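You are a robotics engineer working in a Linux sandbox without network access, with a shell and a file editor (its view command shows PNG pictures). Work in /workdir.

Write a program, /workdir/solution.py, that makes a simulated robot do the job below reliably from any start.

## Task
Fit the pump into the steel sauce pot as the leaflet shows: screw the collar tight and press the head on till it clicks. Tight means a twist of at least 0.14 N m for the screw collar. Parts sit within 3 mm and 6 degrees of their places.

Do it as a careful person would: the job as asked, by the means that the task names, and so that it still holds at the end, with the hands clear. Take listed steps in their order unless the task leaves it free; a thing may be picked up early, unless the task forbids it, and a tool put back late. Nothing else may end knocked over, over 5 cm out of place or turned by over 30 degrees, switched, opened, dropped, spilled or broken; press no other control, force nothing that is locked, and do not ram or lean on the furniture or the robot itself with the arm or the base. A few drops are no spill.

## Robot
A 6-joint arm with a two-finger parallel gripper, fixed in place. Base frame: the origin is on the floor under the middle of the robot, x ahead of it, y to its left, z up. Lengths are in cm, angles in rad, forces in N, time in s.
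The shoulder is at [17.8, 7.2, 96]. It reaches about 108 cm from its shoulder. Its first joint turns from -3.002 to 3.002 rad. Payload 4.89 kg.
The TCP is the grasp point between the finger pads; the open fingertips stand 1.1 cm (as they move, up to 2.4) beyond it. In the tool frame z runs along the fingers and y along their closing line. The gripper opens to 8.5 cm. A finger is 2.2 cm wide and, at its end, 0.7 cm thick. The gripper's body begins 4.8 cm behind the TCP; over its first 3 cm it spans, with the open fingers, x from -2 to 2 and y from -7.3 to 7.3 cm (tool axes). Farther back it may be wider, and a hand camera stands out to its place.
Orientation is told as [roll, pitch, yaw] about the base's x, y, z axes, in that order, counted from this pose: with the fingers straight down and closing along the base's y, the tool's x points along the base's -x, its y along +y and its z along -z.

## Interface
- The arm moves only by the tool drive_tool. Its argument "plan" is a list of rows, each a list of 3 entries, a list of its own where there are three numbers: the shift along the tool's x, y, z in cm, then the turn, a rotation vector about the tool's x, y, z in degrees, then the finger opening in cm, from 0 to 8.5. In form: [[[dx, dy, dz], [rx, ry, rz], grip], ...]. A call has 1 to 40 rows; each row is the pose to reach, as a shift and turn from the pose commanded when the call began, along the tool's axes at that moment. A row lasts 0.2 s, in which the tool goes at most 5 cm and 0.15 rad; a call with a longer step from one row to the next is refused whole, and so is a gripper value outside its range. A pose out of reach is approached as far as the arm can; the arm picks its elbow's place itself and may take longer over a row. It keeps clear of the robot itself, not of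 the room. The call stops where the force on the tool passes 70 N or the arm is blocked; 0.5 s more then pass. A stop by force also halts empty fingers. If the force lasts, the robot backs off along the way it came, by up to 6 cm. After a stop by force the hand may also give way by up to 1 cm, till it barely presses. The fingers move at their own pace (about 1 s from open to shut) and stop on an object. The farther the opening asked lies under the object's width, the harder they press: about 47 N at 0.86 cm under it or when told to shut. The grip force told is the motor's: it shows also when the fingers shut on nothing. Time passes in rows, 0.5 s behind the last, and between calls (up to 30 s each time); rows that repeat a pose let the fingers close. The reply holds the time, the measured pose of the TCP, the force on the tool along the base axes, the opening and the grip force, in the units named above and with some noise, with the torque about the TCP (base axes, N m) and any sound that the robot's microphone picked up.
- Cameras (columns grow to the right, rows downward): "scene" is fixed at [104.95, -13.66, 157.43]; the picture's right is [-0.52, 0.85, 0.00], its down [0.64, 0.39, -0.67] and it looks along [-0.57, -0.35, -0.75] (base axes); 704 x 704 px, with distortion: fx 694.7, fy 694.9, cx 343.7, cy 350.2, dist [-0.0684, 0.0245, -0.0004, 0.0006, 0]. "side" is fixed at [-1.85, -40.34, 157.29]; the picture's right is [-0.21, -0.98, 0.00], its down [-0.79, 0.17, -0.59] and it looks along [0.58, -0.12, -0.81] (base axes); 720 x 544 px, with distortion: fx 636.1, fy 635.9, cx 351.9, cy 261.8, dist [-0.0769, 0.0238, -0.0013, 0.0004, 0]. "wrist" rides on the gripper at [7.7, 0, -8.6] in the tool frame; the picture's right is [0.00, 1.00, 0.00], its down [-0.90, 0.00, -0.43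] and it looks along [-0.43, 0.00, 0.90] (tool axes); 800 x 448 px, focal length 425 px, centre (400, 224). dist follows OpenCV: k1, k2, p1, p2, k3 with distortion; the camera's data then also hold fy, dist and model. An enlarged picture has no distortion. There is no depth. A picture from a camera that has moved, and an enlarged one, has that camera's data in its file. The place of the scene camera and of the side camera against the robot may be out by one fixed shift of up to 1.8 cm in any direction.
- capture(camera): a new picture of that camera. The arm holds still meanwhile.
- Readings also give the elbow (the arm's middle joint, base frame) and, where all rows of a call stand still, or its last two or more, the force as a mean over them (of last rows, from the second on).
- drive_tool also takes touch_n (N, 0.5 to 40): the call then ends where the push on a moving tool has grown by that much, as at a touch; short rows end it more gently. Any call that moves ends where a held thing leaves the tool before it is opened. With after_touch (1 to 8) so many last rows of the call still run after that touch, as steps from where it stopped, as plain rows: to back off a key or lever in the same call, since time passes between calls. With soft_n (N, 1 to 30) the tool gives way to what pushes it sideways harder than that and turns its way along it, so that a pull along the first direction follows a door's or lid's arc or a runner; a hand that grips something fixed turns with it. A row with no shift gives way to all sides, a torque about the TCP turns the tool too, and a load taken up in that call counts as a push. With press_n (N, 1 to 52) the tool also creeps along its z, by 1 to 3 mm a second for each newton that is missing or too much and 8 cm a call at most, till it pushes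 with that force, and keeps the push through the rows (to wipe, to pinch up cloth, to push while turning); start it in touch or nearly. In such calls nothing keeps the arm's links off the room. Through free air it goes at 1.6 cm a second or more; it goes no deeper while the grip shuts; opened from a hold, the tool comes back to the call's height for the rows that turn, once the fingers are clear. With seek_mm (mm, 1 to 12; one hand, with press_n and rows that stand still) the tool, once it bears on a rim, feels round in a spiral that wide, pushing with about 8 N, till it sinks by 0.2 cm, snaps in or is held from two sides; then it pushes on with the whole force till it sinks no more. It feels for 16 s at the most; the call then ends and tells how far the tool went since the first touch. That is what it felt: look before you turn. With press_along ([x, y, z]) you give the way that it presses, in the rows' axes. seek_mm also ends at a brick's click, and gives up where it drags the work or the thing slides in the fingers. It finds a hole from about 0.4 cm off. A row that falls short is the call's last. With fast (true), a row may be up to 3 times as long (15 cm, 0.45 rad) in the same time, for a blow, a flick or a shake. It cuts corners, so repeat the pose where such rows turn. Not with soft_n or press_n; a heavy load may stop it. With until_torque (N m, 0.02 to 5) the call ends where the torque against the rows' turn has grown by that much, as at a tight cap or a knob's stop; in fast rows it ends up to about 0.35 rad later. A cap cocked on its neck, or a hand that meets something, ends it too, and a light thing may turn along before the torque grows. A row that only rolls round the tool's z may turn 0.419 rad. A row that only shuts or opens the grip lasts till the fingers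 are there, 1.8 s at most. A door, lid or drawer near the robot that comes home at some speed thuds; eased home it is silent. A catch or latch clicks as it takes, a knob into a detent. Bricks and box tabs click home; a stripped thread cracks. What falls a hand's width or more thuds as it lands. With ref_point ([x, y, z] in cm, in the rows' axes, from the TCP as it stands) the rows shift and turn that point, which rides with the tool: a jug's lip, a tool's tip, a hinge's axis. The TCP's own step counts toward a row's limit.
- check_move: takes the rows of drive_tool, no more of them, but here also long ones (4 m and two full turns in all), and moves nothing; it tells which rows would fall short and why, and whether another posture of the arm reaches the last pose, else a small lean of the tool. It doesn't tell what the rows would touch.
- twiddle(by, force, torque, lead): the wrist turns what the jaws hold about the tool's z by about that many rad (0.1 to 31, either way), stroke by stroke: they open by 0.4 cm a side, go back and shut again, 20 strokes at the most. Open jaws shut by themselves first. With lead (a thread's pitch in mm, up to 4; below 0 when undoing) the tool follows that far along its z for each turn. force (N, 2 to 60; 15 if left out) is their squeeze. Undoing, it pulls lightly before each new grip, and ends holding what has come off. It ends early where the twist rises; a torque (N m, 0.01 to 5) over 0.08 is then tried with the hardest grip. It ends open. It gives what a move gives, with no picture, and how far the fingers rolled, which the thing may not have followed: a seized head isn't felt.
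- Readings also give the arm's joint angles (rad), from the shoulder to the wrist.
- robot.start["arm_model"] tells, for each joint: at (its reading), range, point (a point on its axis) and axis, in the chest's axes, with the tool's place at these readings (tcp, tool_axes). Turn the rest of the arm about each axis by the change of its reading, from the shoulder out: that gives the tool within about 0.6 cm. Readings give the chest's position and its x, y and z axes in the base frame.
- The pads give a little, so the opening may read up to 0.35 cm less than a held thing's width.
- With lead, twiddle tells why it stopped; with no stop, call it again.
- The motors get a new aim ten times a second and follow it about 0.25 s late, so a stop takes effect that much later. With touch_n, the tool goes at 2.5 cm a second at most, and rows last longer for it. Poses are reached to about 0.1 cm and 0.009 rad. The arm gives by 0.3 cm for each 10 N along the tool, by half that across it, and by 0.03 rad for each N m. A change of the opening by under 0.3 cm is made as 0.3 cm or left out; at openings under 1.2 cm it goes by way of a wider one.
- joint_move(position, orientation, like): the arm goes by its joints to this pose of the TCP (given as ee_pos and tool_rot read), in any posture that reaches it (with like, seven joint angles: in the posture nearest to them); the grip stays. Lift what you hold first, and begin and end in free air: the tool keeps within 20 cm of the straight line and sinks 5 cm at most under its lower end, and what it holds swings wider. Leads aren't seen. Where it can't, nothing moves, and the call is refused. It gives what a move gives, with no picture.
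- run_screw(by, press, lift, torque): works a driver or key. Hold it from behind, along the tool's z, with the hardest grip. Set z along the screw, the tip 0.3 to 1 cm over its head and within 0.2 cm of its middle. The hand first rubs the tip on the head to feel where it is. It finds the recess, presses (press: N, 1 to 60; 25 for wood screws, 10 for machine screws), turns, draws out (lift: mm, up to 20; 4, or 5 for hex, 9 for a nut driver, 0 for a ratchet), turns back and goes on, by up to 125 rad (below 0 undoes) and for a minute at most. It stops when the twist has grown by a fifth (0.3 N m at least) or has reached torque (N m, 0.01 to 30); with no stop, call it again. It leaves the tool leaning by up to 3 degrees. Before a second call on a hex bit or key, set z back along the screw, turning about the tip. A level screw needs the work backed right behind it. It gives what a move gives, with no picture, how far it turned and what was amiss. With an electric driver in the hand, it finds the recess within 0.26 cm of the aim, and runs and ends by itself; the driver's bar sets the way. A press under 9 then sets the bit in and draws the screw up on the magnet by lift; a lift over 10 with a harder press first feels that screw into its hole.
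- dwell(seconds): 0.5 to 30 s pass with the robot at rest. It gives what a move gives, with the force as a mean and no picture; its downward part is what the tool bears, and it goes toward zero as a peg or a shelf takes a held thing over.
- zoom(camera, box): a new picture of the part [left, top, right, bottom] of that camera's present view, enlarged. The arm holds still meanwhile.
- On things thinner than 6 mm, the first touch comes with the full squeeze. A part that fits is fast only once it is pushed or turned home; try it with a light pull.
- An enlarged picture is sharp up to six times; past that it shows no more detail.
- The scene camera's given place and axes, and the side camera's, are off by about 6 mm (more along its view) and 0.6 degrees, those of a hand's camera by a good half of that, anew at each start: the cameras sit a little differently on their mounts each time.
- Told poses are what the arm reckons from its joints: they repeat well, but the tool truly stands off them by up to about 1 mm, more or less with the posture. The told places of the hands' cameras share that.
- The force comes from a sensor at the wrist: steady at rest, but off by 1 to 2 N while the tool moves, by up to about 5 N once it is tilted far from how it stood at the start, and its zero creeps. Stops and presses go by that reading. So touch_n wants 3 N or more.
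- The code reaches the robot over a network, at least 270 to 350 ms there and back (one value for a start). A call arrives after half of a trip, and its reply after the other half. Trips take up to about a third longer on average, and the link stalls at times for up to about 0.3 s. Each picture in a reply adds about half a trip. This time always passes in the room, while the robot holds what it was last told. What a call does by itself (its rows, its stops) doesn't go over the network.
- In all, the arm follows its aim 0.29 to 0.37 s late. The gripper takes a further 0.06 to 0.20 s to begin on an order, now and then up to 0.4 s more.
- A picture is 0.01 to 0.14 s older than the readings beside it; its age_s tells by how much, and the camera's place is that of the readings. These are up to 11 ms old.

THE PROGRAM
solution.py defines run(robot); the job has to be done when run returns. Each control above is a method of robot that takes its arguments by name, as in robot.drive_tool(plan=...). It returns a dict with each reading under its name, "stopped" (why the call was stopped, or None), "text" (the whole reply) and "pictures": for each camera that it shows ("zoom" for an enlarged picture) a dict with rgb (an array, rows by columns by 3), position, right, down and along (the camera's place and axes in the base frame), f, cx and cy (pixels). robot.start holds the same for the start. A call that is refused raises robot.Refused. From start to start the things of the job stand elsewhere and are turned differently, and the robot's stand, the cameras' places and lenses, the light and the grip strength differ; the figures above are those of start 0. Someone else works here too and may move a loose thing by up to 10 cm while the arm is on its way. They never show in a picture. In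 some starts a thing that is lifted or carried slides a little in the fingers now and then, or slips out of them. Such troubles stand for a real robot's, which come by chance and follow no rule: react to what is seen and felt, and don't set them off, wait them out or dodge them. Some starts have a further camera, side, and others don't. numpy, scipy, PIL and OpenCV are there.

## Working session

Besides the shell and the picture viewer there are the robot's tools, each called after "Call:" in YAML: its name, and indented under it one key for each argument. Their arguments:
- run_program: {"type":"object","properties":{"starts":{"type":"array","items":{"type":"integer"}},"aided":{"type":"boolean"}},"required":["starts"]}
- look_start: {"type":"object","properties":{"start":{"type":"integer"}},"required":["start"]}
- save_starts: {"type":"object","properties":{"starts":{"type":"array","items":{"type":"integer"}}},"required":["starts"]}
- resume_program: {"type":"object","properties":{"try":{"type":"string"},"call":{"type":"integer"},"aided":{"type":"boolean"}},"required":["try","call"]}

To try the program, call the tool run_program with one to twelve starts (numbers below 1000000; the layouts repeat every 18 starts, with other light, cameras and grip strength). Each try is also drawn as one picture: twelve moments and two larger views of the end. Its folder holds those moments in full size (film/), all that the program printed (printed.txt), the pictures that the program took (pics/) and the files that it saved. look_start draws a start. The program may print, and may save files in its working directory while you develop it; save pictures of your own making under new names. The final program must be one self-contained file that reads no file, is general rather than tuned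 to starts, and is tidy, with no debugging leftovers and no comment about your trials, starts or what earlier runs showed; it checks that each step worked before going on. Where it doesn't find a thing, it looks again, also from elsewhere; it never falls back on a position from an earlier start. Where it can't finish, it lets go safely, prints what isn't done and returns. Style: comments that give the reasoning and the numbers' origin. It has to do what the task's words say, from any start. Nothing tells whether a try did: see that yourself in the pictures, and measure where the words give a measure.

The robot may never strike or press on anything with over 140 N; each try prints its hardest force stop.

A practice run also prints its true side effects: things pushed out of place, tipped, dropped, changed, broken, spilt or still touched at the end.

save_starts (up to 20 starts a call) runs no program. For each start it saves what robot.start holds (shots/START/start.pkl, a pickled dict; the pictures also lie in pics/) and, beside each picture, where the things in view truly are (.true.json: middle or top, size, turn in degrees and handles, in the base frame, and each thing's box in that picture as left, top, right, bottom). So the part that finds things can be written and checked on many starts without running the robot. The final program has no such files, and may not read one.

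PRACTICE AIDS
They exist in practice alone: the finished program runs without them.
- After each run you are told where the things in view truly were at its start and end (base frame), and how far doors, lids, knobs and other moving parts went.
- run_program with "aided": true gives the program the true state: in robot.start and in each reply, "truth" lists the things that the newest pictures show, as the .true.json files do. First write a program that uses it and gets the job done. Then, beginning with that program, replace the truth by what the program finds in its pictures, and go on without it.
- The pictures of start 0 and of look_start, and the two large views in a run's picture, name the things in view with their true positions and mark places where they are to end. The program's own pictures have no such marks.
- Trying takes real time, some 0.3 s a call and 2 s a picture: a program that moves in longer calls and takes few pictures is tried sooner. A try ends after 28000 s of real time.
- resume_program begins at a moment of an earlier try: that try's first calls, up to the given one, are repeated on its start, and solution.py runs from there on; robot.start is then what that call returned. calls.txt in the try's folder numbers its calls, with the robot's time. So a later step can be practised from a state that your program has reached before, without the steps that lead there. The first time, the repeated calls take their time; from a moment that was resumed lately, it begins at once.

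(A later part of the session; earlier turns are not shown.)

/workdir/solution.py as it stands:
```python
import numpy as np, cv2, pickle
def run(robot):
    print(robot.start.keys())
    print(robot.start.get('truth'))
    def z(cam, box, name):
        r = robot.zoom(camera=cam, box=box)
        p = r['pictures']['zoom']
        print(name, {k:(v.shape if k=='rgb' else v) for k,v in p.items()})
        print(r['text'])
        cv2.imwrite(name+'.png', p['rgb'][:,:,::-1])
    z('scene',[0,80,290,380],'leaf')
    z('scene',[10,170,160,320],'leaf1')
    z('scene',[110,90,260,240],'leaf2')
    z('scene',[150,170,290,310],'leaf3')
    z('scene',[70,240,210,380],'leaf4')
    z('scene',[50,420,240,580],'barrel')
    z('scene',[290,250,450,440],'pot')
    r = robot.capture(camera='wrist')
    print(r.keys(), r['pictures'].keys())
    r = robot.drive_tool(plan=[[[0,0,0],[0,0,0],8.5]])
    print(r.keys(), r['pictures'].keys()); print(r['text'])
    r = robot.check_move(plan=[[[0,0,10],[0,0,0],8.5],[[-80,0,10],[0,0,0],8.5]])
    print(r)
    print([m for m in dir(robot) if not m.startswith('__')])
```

View /workdir/view/a.png

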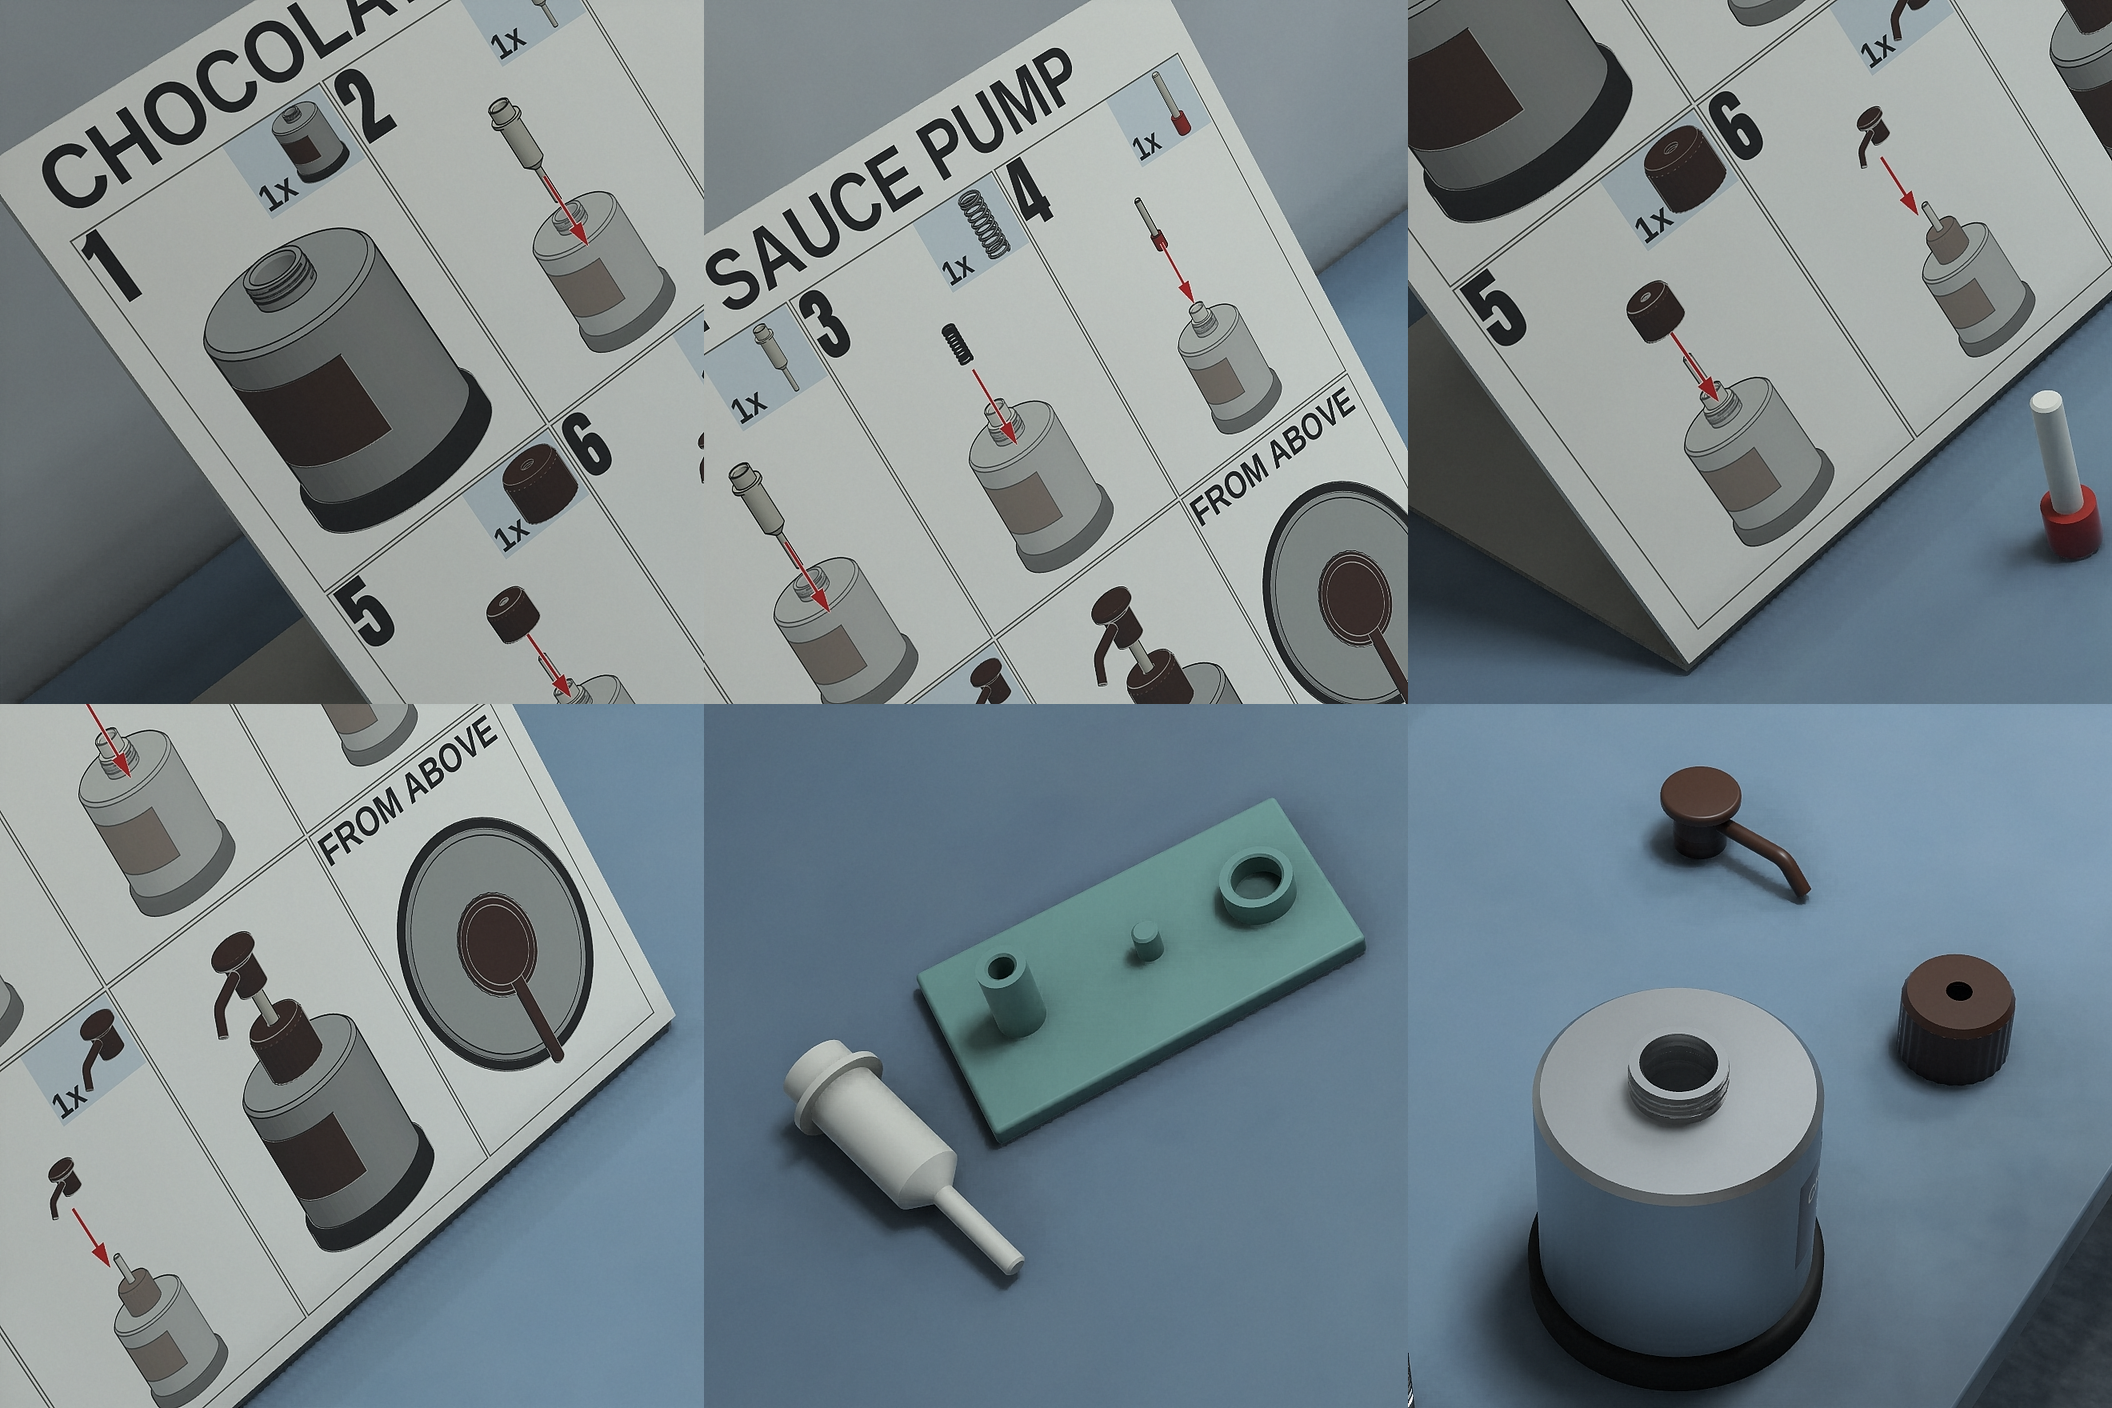

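```bash
cd /workdir; cat > /tmp/a.py <<'EOF'
import pickle,json,glob,numpy as np
np.set_printoptions(precision=2,suppress=True,linewidth=200)
for i in list(range(0,36,2)):
    s=pickle.load(open(f'shots/{i}/start.pkl','rb'))
    m=s['arm_model']; P=np.array(m['point']); A=np.array(m['axis'])
    et=A[1]
    print(i,s['chest position'],s['chest axes'][0],P[0],'lat',(P-P[0])@et,'L',np.linalg.norm(np.cross(P[3]-P[1],et)).round(2),np.linalg.norm(np.cross(P[4]-P[3],et)).round(2),np.linalg.norm(np.cross(P[6]-P[5],A[6])).round(2),np.linalg.norm(np.cross(np.array(m['tcp'])-P[5],A[5])).round(2),np.array(m['at']))
for i in range(18):
    seen={}
    for j in (i,i+18):
      for c in ('scene','side','wrist'):
        try: t=json.load(open(f'shots/{j}/pics/000_{c}.true.json'))
        except Exception as e: print(j,c,'none'); continue
        for o in t['things']: seen.setdefault(o['name'],o)
    print(i,{k[-6:]:round(float(np.hypot(o['centre'][0]-6,o['centre'][1]))) for k,o in seen.items() if k.startswith(('pump','screw','steel'))},[(k,o['centre'],o['yaw']) for k,o in seen.items() if k=='leaflet'])
EOF
python3 /tmp/a.py
```

```text
0 [0.0, -0.0, 96.0] [1.0, 0.0, 0.0] [6. 0. 0.] lat [ 0.   13.81 13.81  0.7   0.7  13.4  13.42] L 42.5 39.21 10.0 24.2 [-1.03 -0.01  0.    1.76  1.75  1.57 -1.03]
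2 [-0.01, -0.01, 95.99] [1.0, 0.0, 0.0] [6. 0. 0.] lat [ 0.   13.8  13.8   0.7   0.7  13.4  13.39] L 42.5 39.2 10.01 24.21 [-0.7  -0.16  0.    1.94  1.78  1.57 -0.7 ]
4 [0.0, 0.01, 96.01] [1.0, 0.0, 0.0] [6. 0. 0.] lat [ 0.  13.8 13.8  0.7  0.7 13.4 13.4] L 42.5 39.2 10.0 24.21 [-0.32 -0.14  0.    2.02  1.89  1.57 -0.32]
6 [-0.0, 0.0, 95.99] [1.0, 0.0, 0.0] [6. 0. 0.] lat [ 0.   13.8  13.8   0.7   0.71 13.4  13.4 ] L 42.49 39.2 10.01 24.21 [-2.   -0.05  0.    1.78  1.74  1.57 -2.  ]
8 [-0.0, -0.01, 96.0] [1.0, 0.0, 0.0] [6. 0. 0.] lat [ 0.  13.8 13.8  0.7  0.7 13.4 13.4] L 42.5 39.2 10.0 24.21 [0.47 0.06 0.   1.72 1.78 1.57 0.47]
10 [0.01, 0.01, 96.0] [1.0, 0.0, 0.0] [6. 0. 0.] lat [ 0.   13.8  13.8   0.7   0.71 13.4  13.4 ] L 42.5 39.2 10.0 24.2 [-0.21 -0.01  0.    1.73  1.72  1.57 -0.21]
12 [-0.0, 0.01, 96.02] [1.0, 0.0, 0.0] [6. 0. 0.] lat [ 0.   13.8  13.8   0.7   0.7  13.41 13.4 ] L 42.5 39.2 10.0 24.2 [0.12 0.15 0.   1.59 1.74 1.57 0.12]
14 [-0.01, 0.01, 96.0] [1.0, 0.0, 0.0] [6. 0. 0.] lat [ 0.  13.8 13.8  0.7  0.7 13.4 13.4] L 42.5 39.2 10.0 24.2 [-1.26 -0.15  0.    1.97  1.82  1.57 -1.26]
16 [-0.0, 0.01, 95.99] [1.0, 0.0, 0.0] [6. 0. 0.] lat [ 0.  13.8 13.8  0.7  0.7 13.4 13.4] L 42.5 39.2 10.0 24.21 [ 0.48 -0.24  0.    2.12  1.88  1.57  0.48]
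18 [-0.0, -0.0, 95.99] [1.0, 0.0, 0.0] [6. 0. 0.] lat [ 0.   13.79 13.79  0.7   0.7  13.4  13.4 ] L 42.5 39.21 10.0 24.21 [-1.09  0.23  0.    1.38  1.61  1.57 -1.09]
20 [0.01, -0.01, 96.02] [1.0, 0.0, 0.0] [6. 0. 0.] lat [ 0.   13.8  13.8   0.71  0.7  13.4  13.41] L 42.5 39.2 10.0 24.21 [-1.73  0.02  0.    1.66  1.67  1.57 -1.73]
22 [0.01, -0.0, 95.99] [1.0, 0.0, 0.0] [6. 0. 0.] lat [ 0.  13.8 13.8  0.7  0.7 13.4 13.4] L 42.5 39.2 10.0 24.21 [-0.83  0.11  0.    1.6   1.71  1.57 -0.83]
24 [-0.01, 0.0, 95.99] [1.0, 0.0, 0.0] [6. 0. 0.] lat [ 0.   13.8  13.8   0.7   0.7  13.39 13.39] L 42.5 39.2 10.0 24.21 [-1.89  0.09  0.    1.62  1.71  1.57 -1.89]
26 [0.01, 0.0, 96.02] [1.0, 0.0, 0.0] [6. 0. 0.] lat [ 0.   13.79 13.79  0.7   0.7  13.4  13.39] L 42.49 39.2 10.0 24.2 [ 1.43 -0.03  0.    1.83  1.8   1.57  1.43]
28 [0.01, 0.0, 96.0] [1.0, 0.0, 0.0] [6. 0. 0.] lat [ 0.   13.8  13.8   0.7   0.71 13.4  13.39] L 42.5 39.2 10.0 24.21 [-1.11 -0.02  0.    1.8   1.77  1.57 -1.11]
30 [-0.01, -0.0, 96.0] [1.0, 0.0, 0.0] [6. 0. 0.] lat [ 0.   13.79 13.79  0.7   0.7  13.4  13.4 ] L 42.5 39.2 10.0 24.2 [ 0.72 -0.14  0.    1.87  1.73  1.57  0.72]
32 [-0.0, 0.0, 95.98] [1.0, 0.0, 0.0] [6. 0. 0.] lat [ 0.  13.8 13.8  0.7  0.7 13.4 13.4] L 42.5 39.2 10.0 24.21 [-1.2  -0.05  0.    1.78  1.74  1.57 -1.2 ]
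34 [-0.03, 0.01, 96.01] [1.0, 0.0, 0.0] [6. 0. 0.] lat [ 0.  13.8 13.8  0.7  0.7 13.4 13.4] L 42.5 39.2 9.99 24.2 [ 0.47 -0.2   0.    2.03  1.83  1.57  0.47]
0 {'ce pot': 65, 'barrel': 101, 'spring': 77, 'lunger': 87, 'collar': 52, 'p head': 62} []
1 {'ce pot': 62, 'barrel': 91, 'spring': 74, 'lunger': 77, 'collar': 63, 'p head': 55} []
2 {'ce pot': 60, 'barrel': 86, 'spring': 70, 'lunger': 94, 'collar': 79, 'p head': 77} []
3 {'ce pot': 74, 'barrel': 86, 'spring': 96, 'lunger': 80, 'collar': 64, 'p head': 70} []
4 {'ce pot': 62, 'barrel': 88, 'spring': 62, 'lunger': 52, 'collar': 46, 'p head': 53, ' stand': 65} []
5 {'ce pot': 64, 'barrel': 78, 'spring': 81, 'lunger': 94, 'collar': 72, 'p head': 51} []
6 {'ce pot': 73, 'barrel': 69, 'spring': 77, 'lunger': 89, 'collar': 67, 'p head': 50} []
7 {'ce pot': 54, 'barrel': 64, 'spring': 69, 'lunger': 55, 'collar': 42, 'p head': 48, ' stand': 76} [('leaflet', [72.3, 40.8, 87.3], -72.0)]
8 {'ce pot': 63, 'barrel': 68, 'spring': 78, 'lunger': 71, 'collar': 56, 'p head': 51} []
9 {'ce pot': 57, 'barrel': 52, 'spring': 68, 'lunger': 72, 'collar': 77, 'p head': 73, ' stand': 62} []
10 {'ce pot': 70, 'barrel': 93, 'spring': 87, 'lunger': 65, 'collar': 76, 'p head': 86} []
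11 {'ce pot': 64, 'barrel': 89, 'spring': 73, 'lunger': 62, 'collar': 49, 'p head': 60} [('leaflet', [71.0, 40.8, 87.3], -85.0)]
12 {'ce pot': 50, 'barrel': 69, 'spring': 59, 'lunger': 79, 'collar': 60, 'p head': 44} []
13 {'ce pot': 79, 'barrel': 65, 'spring': 71, 'lunger': 73, 'collar': 56, 'p head': 63, ' stand': 80} []
14 {'ce pot': 67, 'barrel': 86, 'spring': 82, 'lunger': 65, 'collar': 84, 'p head': 56} []
15 {'ce pot': 50, 'barrel': 72, 'spring': 71, 'lunger': 74, 'collar': 57, 'p head': 52} [('leaflet', [72.3, 61.5, 87.3], -95.0)]
16 {'ce pot': 63, 'barrel': 91, 'spring': 80, 'lunger': 89, 'collar': 44, 'p head': 68} []
17 {'ce pot': 69, 'barrel': 69, 'spring': 84, 'lunger': 65, 'collar': 83, 'p head': 45, ' stand': 89} []
```

```bash
mkdir -p /workdir/src /workdir/exp; cd /workdir; cat > exp/base.py <<'EOF'
import numpy as np, cv2, pickle, time
from scipy.spatial.transform import Rotation
np.set_printoptions(precision=3, suppress=True, linewidth=200)
DOWN = np.diag([-1.0, 1.0, -1.0])
def unit(v):
    v = np.asarray(v, float); return v / np.linalg.norm(v, axis=-1, keepdims=True)
def rot(v): return Rotation.from_rotvec(v).as_matrix()
def pose(R=None, p=(0,0,0)):
    T = np.eye(4)
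    if R is not None: T[:3,:3] = R
    T[:3,3] = p
    return T
inv = np.linalg.inv
def told_pose(r): return pose(Rotation.from_euler('xyz', r['tool_rot']).as_matrix() @ DOWN, r['ee_pos'])
class Arm:
    def __init__(s, start):
        s.o = np.array(start['chest position']) + start['arm_model']['point'][0]
        s.a, s.b, s.c, s.d, s.e = 42.5, 39.2, 10.0, 13.4, 24.2
        s.lim = np.delete(np.array(start['arm_model']['range']), 2, 0)
    def ik(s, T):
        z = T[:3,2]; W = T[:3,3] - s.e*z - s.o
        q1 = np.arctan2(W[1], W[0]) - np.arcsin(s.d/np.hypot(W[0], W[1]))
        er = np.array([np.cos(q1), np.sin(q1), 0]); et = np.array([-er[1], er[0], 0])
        q5 = np.arccos(z@et); ph = np.arctan2(-z@er, -z[2])
        r, h = W@er - s.c*np.cos(ph), W[2] + s.c*np.sin(ph)
        c = (r*r+h*h-s.a**2-s.b**2)/(2*s.a*s.b)
        if abs(c) > 1: return None
        q3 = np.arccos(c); q2 = np.arctan2(r, h) - np.arctan2(s.b*np.sin(q3), s.a+s.b*c)
        x0 = -(np.cos(ph)*er - np.sin(ph)*np.array([0,0,1.])); y0 = np.cross(z, x0)
        q = np.array([q1, q2, q3, q2+q3-ph, q5, np.arctan2(T[:3,0]@y0, T[:3,0]@x0)])
        if (q < s.lim[:,0]).any() or (q > s.lim[:,1]).any(): return None
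        return q
    def fk(s, q):
        er = np.array([np.cos(q[0]), np.sin(q[0]), 0]); et = np.array([-er[1], er[0], 0]); ez = np.array([0,0,1.])
        ph = q[1]+q[2]-q[3]; u = np.cos(ph)*er - np.sin(ph)*ez
        W = s.o + s.d*et + s.a*(np.sin(q[1])*er+np.cos(q[1])*ez) + s.b*(np.sin(q[1]+q[2])*er+np.cos(q[1]+q[2])*ez) + s.c*u
        z = np.cos(q[4])*et - np.sin(q[4])*(np.sin(ph)*er+np.cos(ph)*ez)
        x = -np.cos(q[5])*u + np.sin(q[5])*np.cross(z, -u)
        return pose(np.c_[x, np.cross(z, x), z], W + s.e*z)
class Hand:
    def __init__(s, robot):
        s.r = robot; s.arm = Arm(robot.start); s.last = robot.start; s.T = told_pose(robot.start); s.grip = 8.5; s.n = 0
        s.shots = []
    def took(s, r):
        s.last = r; s.T = told_pose(r); return r
    def rows(s, Ts, grip=None, **kw):
        if grip is not None: s.grip = grip
        for i in range(0, len(Ts), 40):
            B = inv(s.T) if i == 0 else inv(Ts[i-1])
            plan = [[(B@T)[:3,3].tolist(), np.degrees(Rotation.from_matrix((B@T)[:3,:3]).as_rotvec()).tolist(), float(s.grip)] for T in Ts[i:i+40]]
            r = s.took(s.r.drive_tool(plan=plan, **kw))
            if r['stopped']: print('STOPPED', r['stopped']); break
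        return r
    def line(s, T, step=3.0, grip=None, hold=1, **kw):
        A = s.T; w = Rotation.from_matrix(A[:3,:3].T@T[:3,:3]).as_rotvec()
        n = int(max(np.linalg.norm(T[:3,3]-A[:3,3])/step, np.linalg.norm(w)/0.13))+1
        Ts = [pose(A[:3,:3]@rot(w*k/n), A[:3,3]+(T[:3,3]-A[:3,3])*k/n) for k in range(1, n+1)]
        return s.rows(Ts+[T]*hold, grip, **kw)
    def swing(s, T, grip=None):
        q0, q1 = s.arm.ik(s.T), s.arm.ik(T)
        assert q1 is not None, 'no ik'
        n = 1
        while True:
            Ts = [s.arm.fk(q0+(q1-q0)*k/n) for k in range(n+1)]
            if all(np.linalg.norm(a[:3,3]-b[:3,3]) < 4.5 and Rotation.from_matrix(a[:3,:3].T@b[:3,:3]).magnitude() < 0.14 for a, b in zip(Ts, Ts[1:])): break
            n += 1
        return s.rows(Ts[1:]+[T], grip)
    def err(s, T):
        return s.T[:3,3]-T[:3,3], np.degrees(Rotation.from_matrix(s.T[:3,:3]@T[:3,:3].T).as_rotvec())
    def fingers(s, w, n=2):
        s.grip = w
        return s.took(s.r.drive_tool(plan=[[[0,0,0],[0,0,0],float(w)]]*n))
    def shot(s, name, cam='wrist', box=None):
        r = s.r.capture(camera=cam) if box is None else s.r.zoom(camera=cam, box=[int(round(v)) for v in box])
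        p = dict(next(iter(r['pictures'].values()))); p['tool'] = s.T.copy(); p['name'] = name; p['cam'] = cam; p['truth'] = r.get('truth'); p['box'] = box; p['width'] = s.last['gripper_width']
        s.n += 1
        pickle.dump(p, open(f'{s.n:03d}_{name}.pkl', 'wb'))
        return p
    def zoom_at(s, name, point, radius, cam='wrist'):
        if cam == 'wrist':
            C = s.T@MOUNT; f, cx, cy, w, h = 425.3, 400, 224, 800, 448
        else:
            p = s.r.start['pictures'][cam]; C = pose(np.c_[p['right'], p['down'], p['along']], p['position']); f, cx, cy = p['f'], p['cx'], p['cy']; h, w = p['rgb'].shape[:2]
        c = (inv(C)@np.r_[point, 1])[:3]; u, v = f*c[0]/c[2]+cx, f*c[1]/c[2]+cy
        rv = max(f*radius/c[2], h/12); ru = rv*w/h
        ru, rv = min(ru, w/2), min(rv, h/2)
        u = np.clip(u, ru, w-ru); v = np.clip(v, rv, h-rv)
        return s.shot(name, cam, [u-ru, v-rv, u+ru, v+rv])
_a = np.radians(25.4)
MOUNT = pose(np.c_[[0,1,0], [-np.cos(_a),0,-np.sin(_a)], [-np.sin(_a),0,np.cos(_a)]], [7.7,0,-8.6])
def look_pose(point, dist, az, el):
    """camera at azimuth az (from the point), el from the vertical"""
    d = np.array([np.cos(az)*np.sin(el), np.sin(az)*np.sin(el), np.cos(el)])
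    right = np.array([np.sin(az), -np.cos(az), 0]); along = -d
    return pose(np.c_[right, np.cross(along, right), along], np.asarray(point)+dist*d) @ inv(MOUNT)
def truth(r, name):
    for t in r['truth']:
        if name in t['name']: return t
EOF
cat > exp/e1.py <<'EOF'
def run(robot):
    h = Hand(robot); S = robot.start
    print(h.arm.ik(h.T), S['joint angles'])
    p = S['pictures']['wrist']; print(inv(h.T)@pose(np.c_[p['right'], p['down'], p['along']], p['position']))
    pot = np.array(truth(S,'pot')['centre']); neck = pot+[0,0,6.3]
    rad = np.arctan2(pot[1], pot[0]-6)
    k = 0
    for az, el, dist in [(180,25,18),(90,25,18),(20,25,18),(100,5,25),(180,50,22),(270,25,18),(330,25,30),(260,50,22)]:
        T = look_pose(neck, dist, rad+np.radians(az), np.radians(el))
        t0=time.time(); r = h.swing(T); print('swing', az, el, *h.err(T), r['clock'], time.time()-t0)
        r = h.line(T); print('   fix', *h.err(T), r['clock'], r['ft_force'])
        p = h.zoom_at('neck', neck, 2.8); print({k:v for k,v in p.items() if k not in ('rgb','truth','tool')})
        h.shot('pot')
    for name, r0, views in [('barrel',6.5,[(180,25,24),(100,25,24),(260,45,24)]),('spring',2.5,[(180,25,20),(110,50,22),(250,5,20)]),('plunger',4,[(180,25,22),(110,50,24),(250,25,22)]),('collar',3.5,[(180,25,20),(110,50,22),(250,5,20)]),('head',5.5,[(180,25,20),(110,50,22),(250,5,20),(250,55,22)])]:
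        c = np.array(truth(S,name)['centre']); rad = np.arctan2(c[1], c[0]-6)
        for az, el, dist in views:
            T = look_pose(c, dist, rad+np.radians(az), np.radians(el))
            if h.arm.ik(T) is None: print('no ik', name, az); continue
            U = h.T.copy(); U[2,3] = 97; h.line(U)
            U = T.copy(); U[2,3] = 97
            if h.arm.ik(U) is None: continue
            h.swing(U); r = h.line(T, touch_n=8); print(name, az, *h.err(T), r['clock'])
            h.zoom_at(name, c, r0)
EOF
cat exp/base.py exp/e1.py > solution.py
```

```text
(no output)
```

Call:
run_program:
  starts: [8]
  aided: true

```text
start 8: the program ran to its end; ended at 229 s after 96 calls; force stops 0; side effects: none; picture: runs/004_start8/film.png
truly, at the start (base frame, cm): steel sauce pot middle [51.4, 43.1, 80.3], turned -10.0 degrees; pump barrel middle [29.3, 63.9, 75.3], turned 141.0 degrees; pump spring middle [50.3, 63.9, 75.8], turned -51.0 degrees; pump plunger middle [41.1, 61.7, 77.3], turned 132.0 degrees; screw collar middle [32.2, 49.7, 75.7], turned 77.0 degrees; pump head middle [51.3, 24.3, 75.5], turned 3.0 degrees
truly, at the end (base frame, cm): steel sauce pot middle [51.4, 43.1, 80.3], turned -10.0 degrees; pump barrel middle [29.3, 63.9, 75.3], turned 141.0 degrees; pump spring middle [50.3, 63.9, 75.8], turned -51.0 degrees; pump plunger middle [41.1, 61.7, 77.3], turned 132.0 degrees; screw collar middle [32.2, 49.7, 75.7], turned 77.0 degrees; pump head middle [51.3, 24.3, 75.5], turned 3.0 degrees; fountain crown middle [46.8, -3.5, 75.3], turned 90.0 degrees; large tier middle [53.3, -18.0, 75.5], turned -90.0 degrees; fountain basin middle [34.3, -16.5, 75.5], turned -90.0 degrees
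  37.57, 102.88]), 'right': array([-0.726, -0.688, -0.003]), 'down': array([-0.623,  0.655,  0.429]), 'along': array([-0.293,  0.313, -0.903]), 'f': 1432.7, 'cx': 396.6, 'cy': 229.1, 'age_s': 0.044, 'name': 'neck', 'cam': 'wrist', 'box': [np.float64(282.5282867945885), np.float64(156.40919405707808), np.float64(519.1582160519959), np.float64(288.92195444122626)], 'width': 8.53}
swing 330 25 [-0.059  0.053  0.044] [ 0.027 -0.112 -0.127] 35.9 1.2909934520721436
   fix [0.011 0.003 0.014] [ 0.027 -0.112 -0.127] 37.3 [-0.1, 0.0, 0.2]
{'position': array([ 63.72,  46.02, 113.87]), 'right': array([ 0.232, -0.973,  0.001]), 'down': array([-0.882, -0.21 ,  0.422]), 'along': array([-0.41 , -0.099, -0.906]), 'f': 2396.3, 'cx': 400.0, 'cy': 221.2, 'age_s': 0.025, 'name': 'neck', 'cam': 'wrist', 'box': [np.float64(329.33543196810376), np.float64(184.93488248001862), np.float64(470.9879515377686), np.float64(264.2602934390309)], 'width': 8.53}
swing 260 50 [-0.003 -0.041 -0.007] [-0.209  0.174  0.424] 41.4 1.3976058959960938
   fix [-0.003 -0.041 -0.027] [ 0.098 -0.185 -0.192] 42.8 [-0.7, 0.0, -0.3]
{'position': array([ 60.69,  28.99, 100.74]), 'right': array([-0.835, -0.55 , -0.003]), 'down': array([-0.355,  0.534,  0.767]), 'along': array([-0.42 ,  0.642, -0.642]), 'f': 1763.1, 'cx': 397.9, 'cy': 219.9, 'age_s': 0.017, 'name': 'neck', 'cam': 'wrist', 'box': [np.float64(303.97558881479523), np.float64(170.77290860743696), np.float64(497.21956944191317), np.float64(278.989537758623)], 'width': 8.53}
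barrel 180 [-0.013  0.022  0.002] [ 0.175 -0.186 -0.065] 52.6
barrel 100 [ 0.015 -0.006  0.032] [ 0.113 -0.019  0.235] 62.5
barrel 260 [-0.015  0.029 -0.012] [ 0.242 -0.013 -0.215] 75.3
spring 180 [-0.007  0.058 -0.013] [-0.004 -0.206  0.138] 87.4
spring 110 [0.046 0.035 0.043] [0.149 0.159 0.284] 98.7
spring 250 [-0.06   0.008  0.011] [-0.122  0.177  0.188] 111.9
plunger 180 [-0.03   0.011  0.025] [ 0.234  0.065 -0.148] 121.9
plunger 110 [ 0.114 -0.056 -0.083] [-0.259 -0.285  0.142] 132.0
plunger 250 [ 0.006  0.023 -0.055] [-0.15   0.174  0.21 ] 143.7
collar 180 [-0.001  0.039 -0.003] [0.386 0.121 0.076] 154.7
collar 110 [ 0.054 -0.001 -0.007] [-0.077  0.204 -0.043] 166.1
collar 250 [ 0.013  0.006 -0.019] [ 0.202  0.037 -0.383] 179.3
head 180 [ 0.026  0.054 -0.013] [-0.036  0.307  0.207] 191.9
head 110 [ 0.046 -0.07  -0.027] [ 0.13  -0.089 -0.136] 203.7
head 250 [-0.076 -0.021 -0.009] [ 0.018 -0.106  0.149] 217.1
head 250 [-0.031  0.006  0.016] [-0.205 -0.03   0.167] 228.4
```

```bash
cd /workdir; ls runs; cut -c1-330 runs/*start8/printed.txt | head -70
```

```text
003_start0
004_start8
[0.473 0.057 1.719 1.776 1.571 0.473] [0.473, 0.056, 0.0, 1.719, 1.775, 1.571, 0.473]
[[ 0.001 -0.903 -0.43   7.69 ]
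 [ 1.     0.     0.001 -0.01 ]
 [-0.001 -0.43   0.903 -8.61 ]
 [ 0.     0.     0.     1.   ]]
swing 180 25 [-0.014  0.078  0.03 ] [-0.246 -0.074  0.207] 2.2 1.0000762939453125
   fix [ 0.016 -0.092  0.04 ] [ 0.129  0.281 -0.313] 3.6 [0.1, -0.1, 0.1]
{'position': array([ 45.88,  37.8 , 102.98]), 'right': array([-0.684,  0.729,  0.006]), 'down': array([0.662, 0.618, 0.423]), 'along': array([ 0.305,  0.293, -0.906]), 'f': 1441.9, 'cx': 396.6, 'cy': 220.6, 'age_s': 0.017, 'name': 'neck', 'cam': 'wrist', 'box': [np.float64(283.2243188848004), np.float64(159.10744575799083), np.f
swing 90 25 [ 0.058  0.034 -0.03 ] [-0.125 -0.199  0.308] 8.2 1.6462531089782715
   fix [-0.062  0.004 -0.06 ] [ 0.288  0.114 -0.208] 9.5 [-0.2, 0.0, -0.1]
{'position': array([ 46.15,  48.59, 102.91]), 'right': array([0.727, 0.686, 0.002]), 'down': array([ 0.623, -0.661,  0.419]), 'along': array([ 0.288, -0.304, -0.908]), 'f': 1432.7, 'cx': 398.3, 'cy': 215.6, 'age_s': 0.045, 'name': 'neck', 'cam': 'wrist', 'box': [np.float64(282.38912278971884), np.float64(160.16610411431003), np.
swing 20 25 [ 0.015 -0.011  0.02 ] [ 0.052 -0.154  0.005] 13.5 1.3500456809997559
   fix [ 0.015 -0.021  0.02 ] [ 0.052 -0.154  0.063] 14.8 [-0.2, 0.0, 0.3]
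{'position': array([ 54.79,  49.91, 102.93]), 'right': array([ 0.896, -0.445,  0.003]), 'down': array([-0.404, -0.811,  0.423]), 'along': array([-0.186, -0.38 , -0.906]), 'f': 1441.9, 'cx': 403.4, 'cy': 224.0, 'age_s': 0.02, 'name': 'neck', 'cam': 'wrist', 'box': [np.float64(281.1017083853775), np.float64(157.7865218819477), np.
swing 100 5 [ 0.01   0.083 -0.06 ] [-0.201  0.36  -0.098] 19.2 1.5435166358947754
   fix [ 0.01  -0.097  0.06 ] [ 0.196 -0.006 -0.069] 20.6 [-1.3, 0.3, -0.3]
{'position': array([ 49.67,  44.28, 111.58]), 'right': array([0.595, 0.803, 0.003]), 'down': array([ 0.8  , -0.594,  0.087]), 'along': array([ 0.071, -0.049, -0.996]), 'f': 2005.8, 'cx': 397.6, 'cy': 226.4, 'age_s': 0.014, 'name': 'neck', 'cam': 'wrist', 'box': [np.float64(315.64630146508506), np.float64(175.75442462478324), np.
swing 180 50 [-0.001  0.078 -0.027] [ 0.065 -0.068  0.091] 25.1 1.5629711151123047
   fix [ 0.029 -0.062 -0.007] [ 0.065 -0.069 -0.024] 26.4 [0.2, -0.2, 0.7]
{'position': array([ 39.19,  31.43, 100.72]), 'right': array([-0.689,  0.725,  0.001]), 'down': array([0.464, 0.441, 0.768]), 'along': array([ 0.556,  0.53 , -0.64 ]), 'f': 1763.1, 'cx': 393.8, 'cy': 224.0, 'age_s': 0.042, 'name': 'neck', 'cam': 'wrist', 'box': [np.float64(304.66801370057544), np.float64(169.91737091183154), np.
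swing 270 25 [-0.018 -0.024 -0.01 ] [-0.406  0.01  -0.015] 30.9 1.5088777542114258
   fix [-0.008  0.026  0.   ] [ 0.325  0.072 -0.011] 32.2 [-0.3, -0.1, 0.3]
{'position': array([ 56.64,  37.57, 102.88]), 'right': array([-0.726, -0.688, -0.003]), 'down': array([-0.623,  0.655,  0.429]), 'along': array([-0.293,  0.313, -0.903]), 'f': 1432.7, 'cx': 396.6, 'cy': 229.1, 'age_s': 0.044, 'name': 'neck', 'cam': 'wrist', 'box': [np.float64(282.5282867945885), np.float64(156.40919405707808), n
swing 330 25 [-0.059  0.053  0.044] [ 0.027 -0.112 -0.127] 35.9 1.2909934520721436
   fix [0.011 0.003 0.014] [ 0.027 -0.112 -0.127] 37.3 [-0.1, 0.0, 0.2]
{'position': array([ 63.72,  46.02, 113.87]), 'right': array([ 0.232, -0.973,  0.001]), 'down': array([-0.882, -0.21 ,  0.422]), 'along': array([-0.41 , -0.099, -0.906]), 'f': 2396.3, 'cx': 400.0, 'cy': 221.2, 'age_s': 0.025, 'name': 'neck', 'cam': 'wrist', 'box': [np.float64(329.33543196810376), np.float64(184.93488248001862), 
swing 260 50 [-0.003 -0.041 -0.007] [-0.209  0.174  0.424] 41.4 1.3976058959960938
   fix [-0.003 -0.041 -0.027] [ 0.098 -0.185 -0.192] 42.8 [-0.7, 0.0, -0.3]
{'position': array([ 60.69,  28.99, 100.74]), 'right': array([-0.835, -0.55 , -0.003]), 'down': array([-0.355,  0.534,  0.767]), 'along': array([-0.42 ,  0.642, -0.642]), 'f': 1763.1, 'cx': 397.9, 'cy': 219.9, 'age_s': 0.017, 'name': 'neck', 'cam': 'wrist', 'box': [np.float64(303.97558881479523), np.float64(170.77290860743696), 
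barrel 180 [-0.013  0.022  0.002] [ 0.175 -0.186 -0.065] 52.6
barrel 100 [ 0.015 -0.006  0.032] [ 0.113 -0.019  0.235] 62.5
barrel 260 [-0.015  0.029 -0.012] [ 0.242 -0.013 -0.215] 75.3
spring 180 [-0.007  0.058 -0.013] [-0.004 -0.206  0.138] 87.4
spring 110 [0.046 0.035 0.043] [0.149 0.159 0.284] 98.7
spring 250 [-0.06   0.008  0.011] [-0.122  0.177  0.188] 111.9
plunger 180 [-0.03   0.011  0.025] [ 0.234  0.065 -0.148] 121.9
plunger 110 [ 0.114 -0.056 -0.083] [-0.259 -0.285  0.142] 132.0
plunger 250 [ 0.006  0.023 -0.055] [-0.15   0.174  0.21 ] 143.7
collar 180 [-0.001  0.039 -0.003] [0.386 0.121 0.076] 154.7
collar 110 [ 0.054 -0.001 -0.007] [-0.077  0.204 -0.043] 166.1
collar 250 [ 0.013  0.006 -0.019] [ 0.202  0.037 -0.383] 179.3
head 180 [ 0.026  0.054 -0.013] [-0.036  0.307  0.207] 191.9
head 110 [ 0.046 -0.07  -0.027] [ 0.13  -0.089 -0.136] 203.7
head 250 [-0.076 -0.021 -0.009] [ 0.018 -0.106  0.149] 217.1
head 250 [-0.031  0.006  0.016] [-0.205 -0.03   0.167] 228.4
```

```bash
cd /workdir; cat > mont.py <<'EOF'
import sys,glob,pickle,cv2,numpy as np,os
def mont(ims,cols,out,w=None):
    H=max(i.shape[0] for i in ims); W=max(i.shape[1] for i in ims)
    ims=[np.pad(i,((0,H-i.shape[0]),(0,W-i.shape[1]),(0,0))) for i in ims]
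    while len(ims)%cols: ims.append(np.zeros_like(ims[0]))
    m=np.vstack([np.hstack(ims[i:i+cols]) for i in range(0,len(ims),cols)])
    if w and m.shape[1]>w: m=cv2.resize(m,None,fx=w/m.shape[1],fy=w/m.shape[1],interpolation=cv2.INTER_AREA)
    cv2.imwrite(out,m)
if __name__=='__main__':
    cols=int(sys.argv[1]); w=int(sys.argv[2]); ims=[]
    for f in sys.argv[3:]:
        im=pickle.load(open(f,'rb'))['rgb'][:,:,::-1].copy() if f.endswith('pkl') else cv2.imread(f)
        if os.environ.get('CROP'): c=int(os.environ['CROP']); m=im.shape[1]//2; im=im[:,max(0,m-c//2):m+c//2].copy()
        cv2.putText(im,os.path.basename(f)[:-4],(5,20),0,0.7,(0,255,255),2); ims.append(im)
    mont(ims,cols,'/workdir/view/a.png',w)
EOF
cd runs/004_start8; CROP=480 python3 ../../mont.py 4 1920 001* 007* 009* 015* 017* 019* 020* 021* 022* 023* 024* 026* 027* 029* 030* 032*
```

```text
(no output)
```

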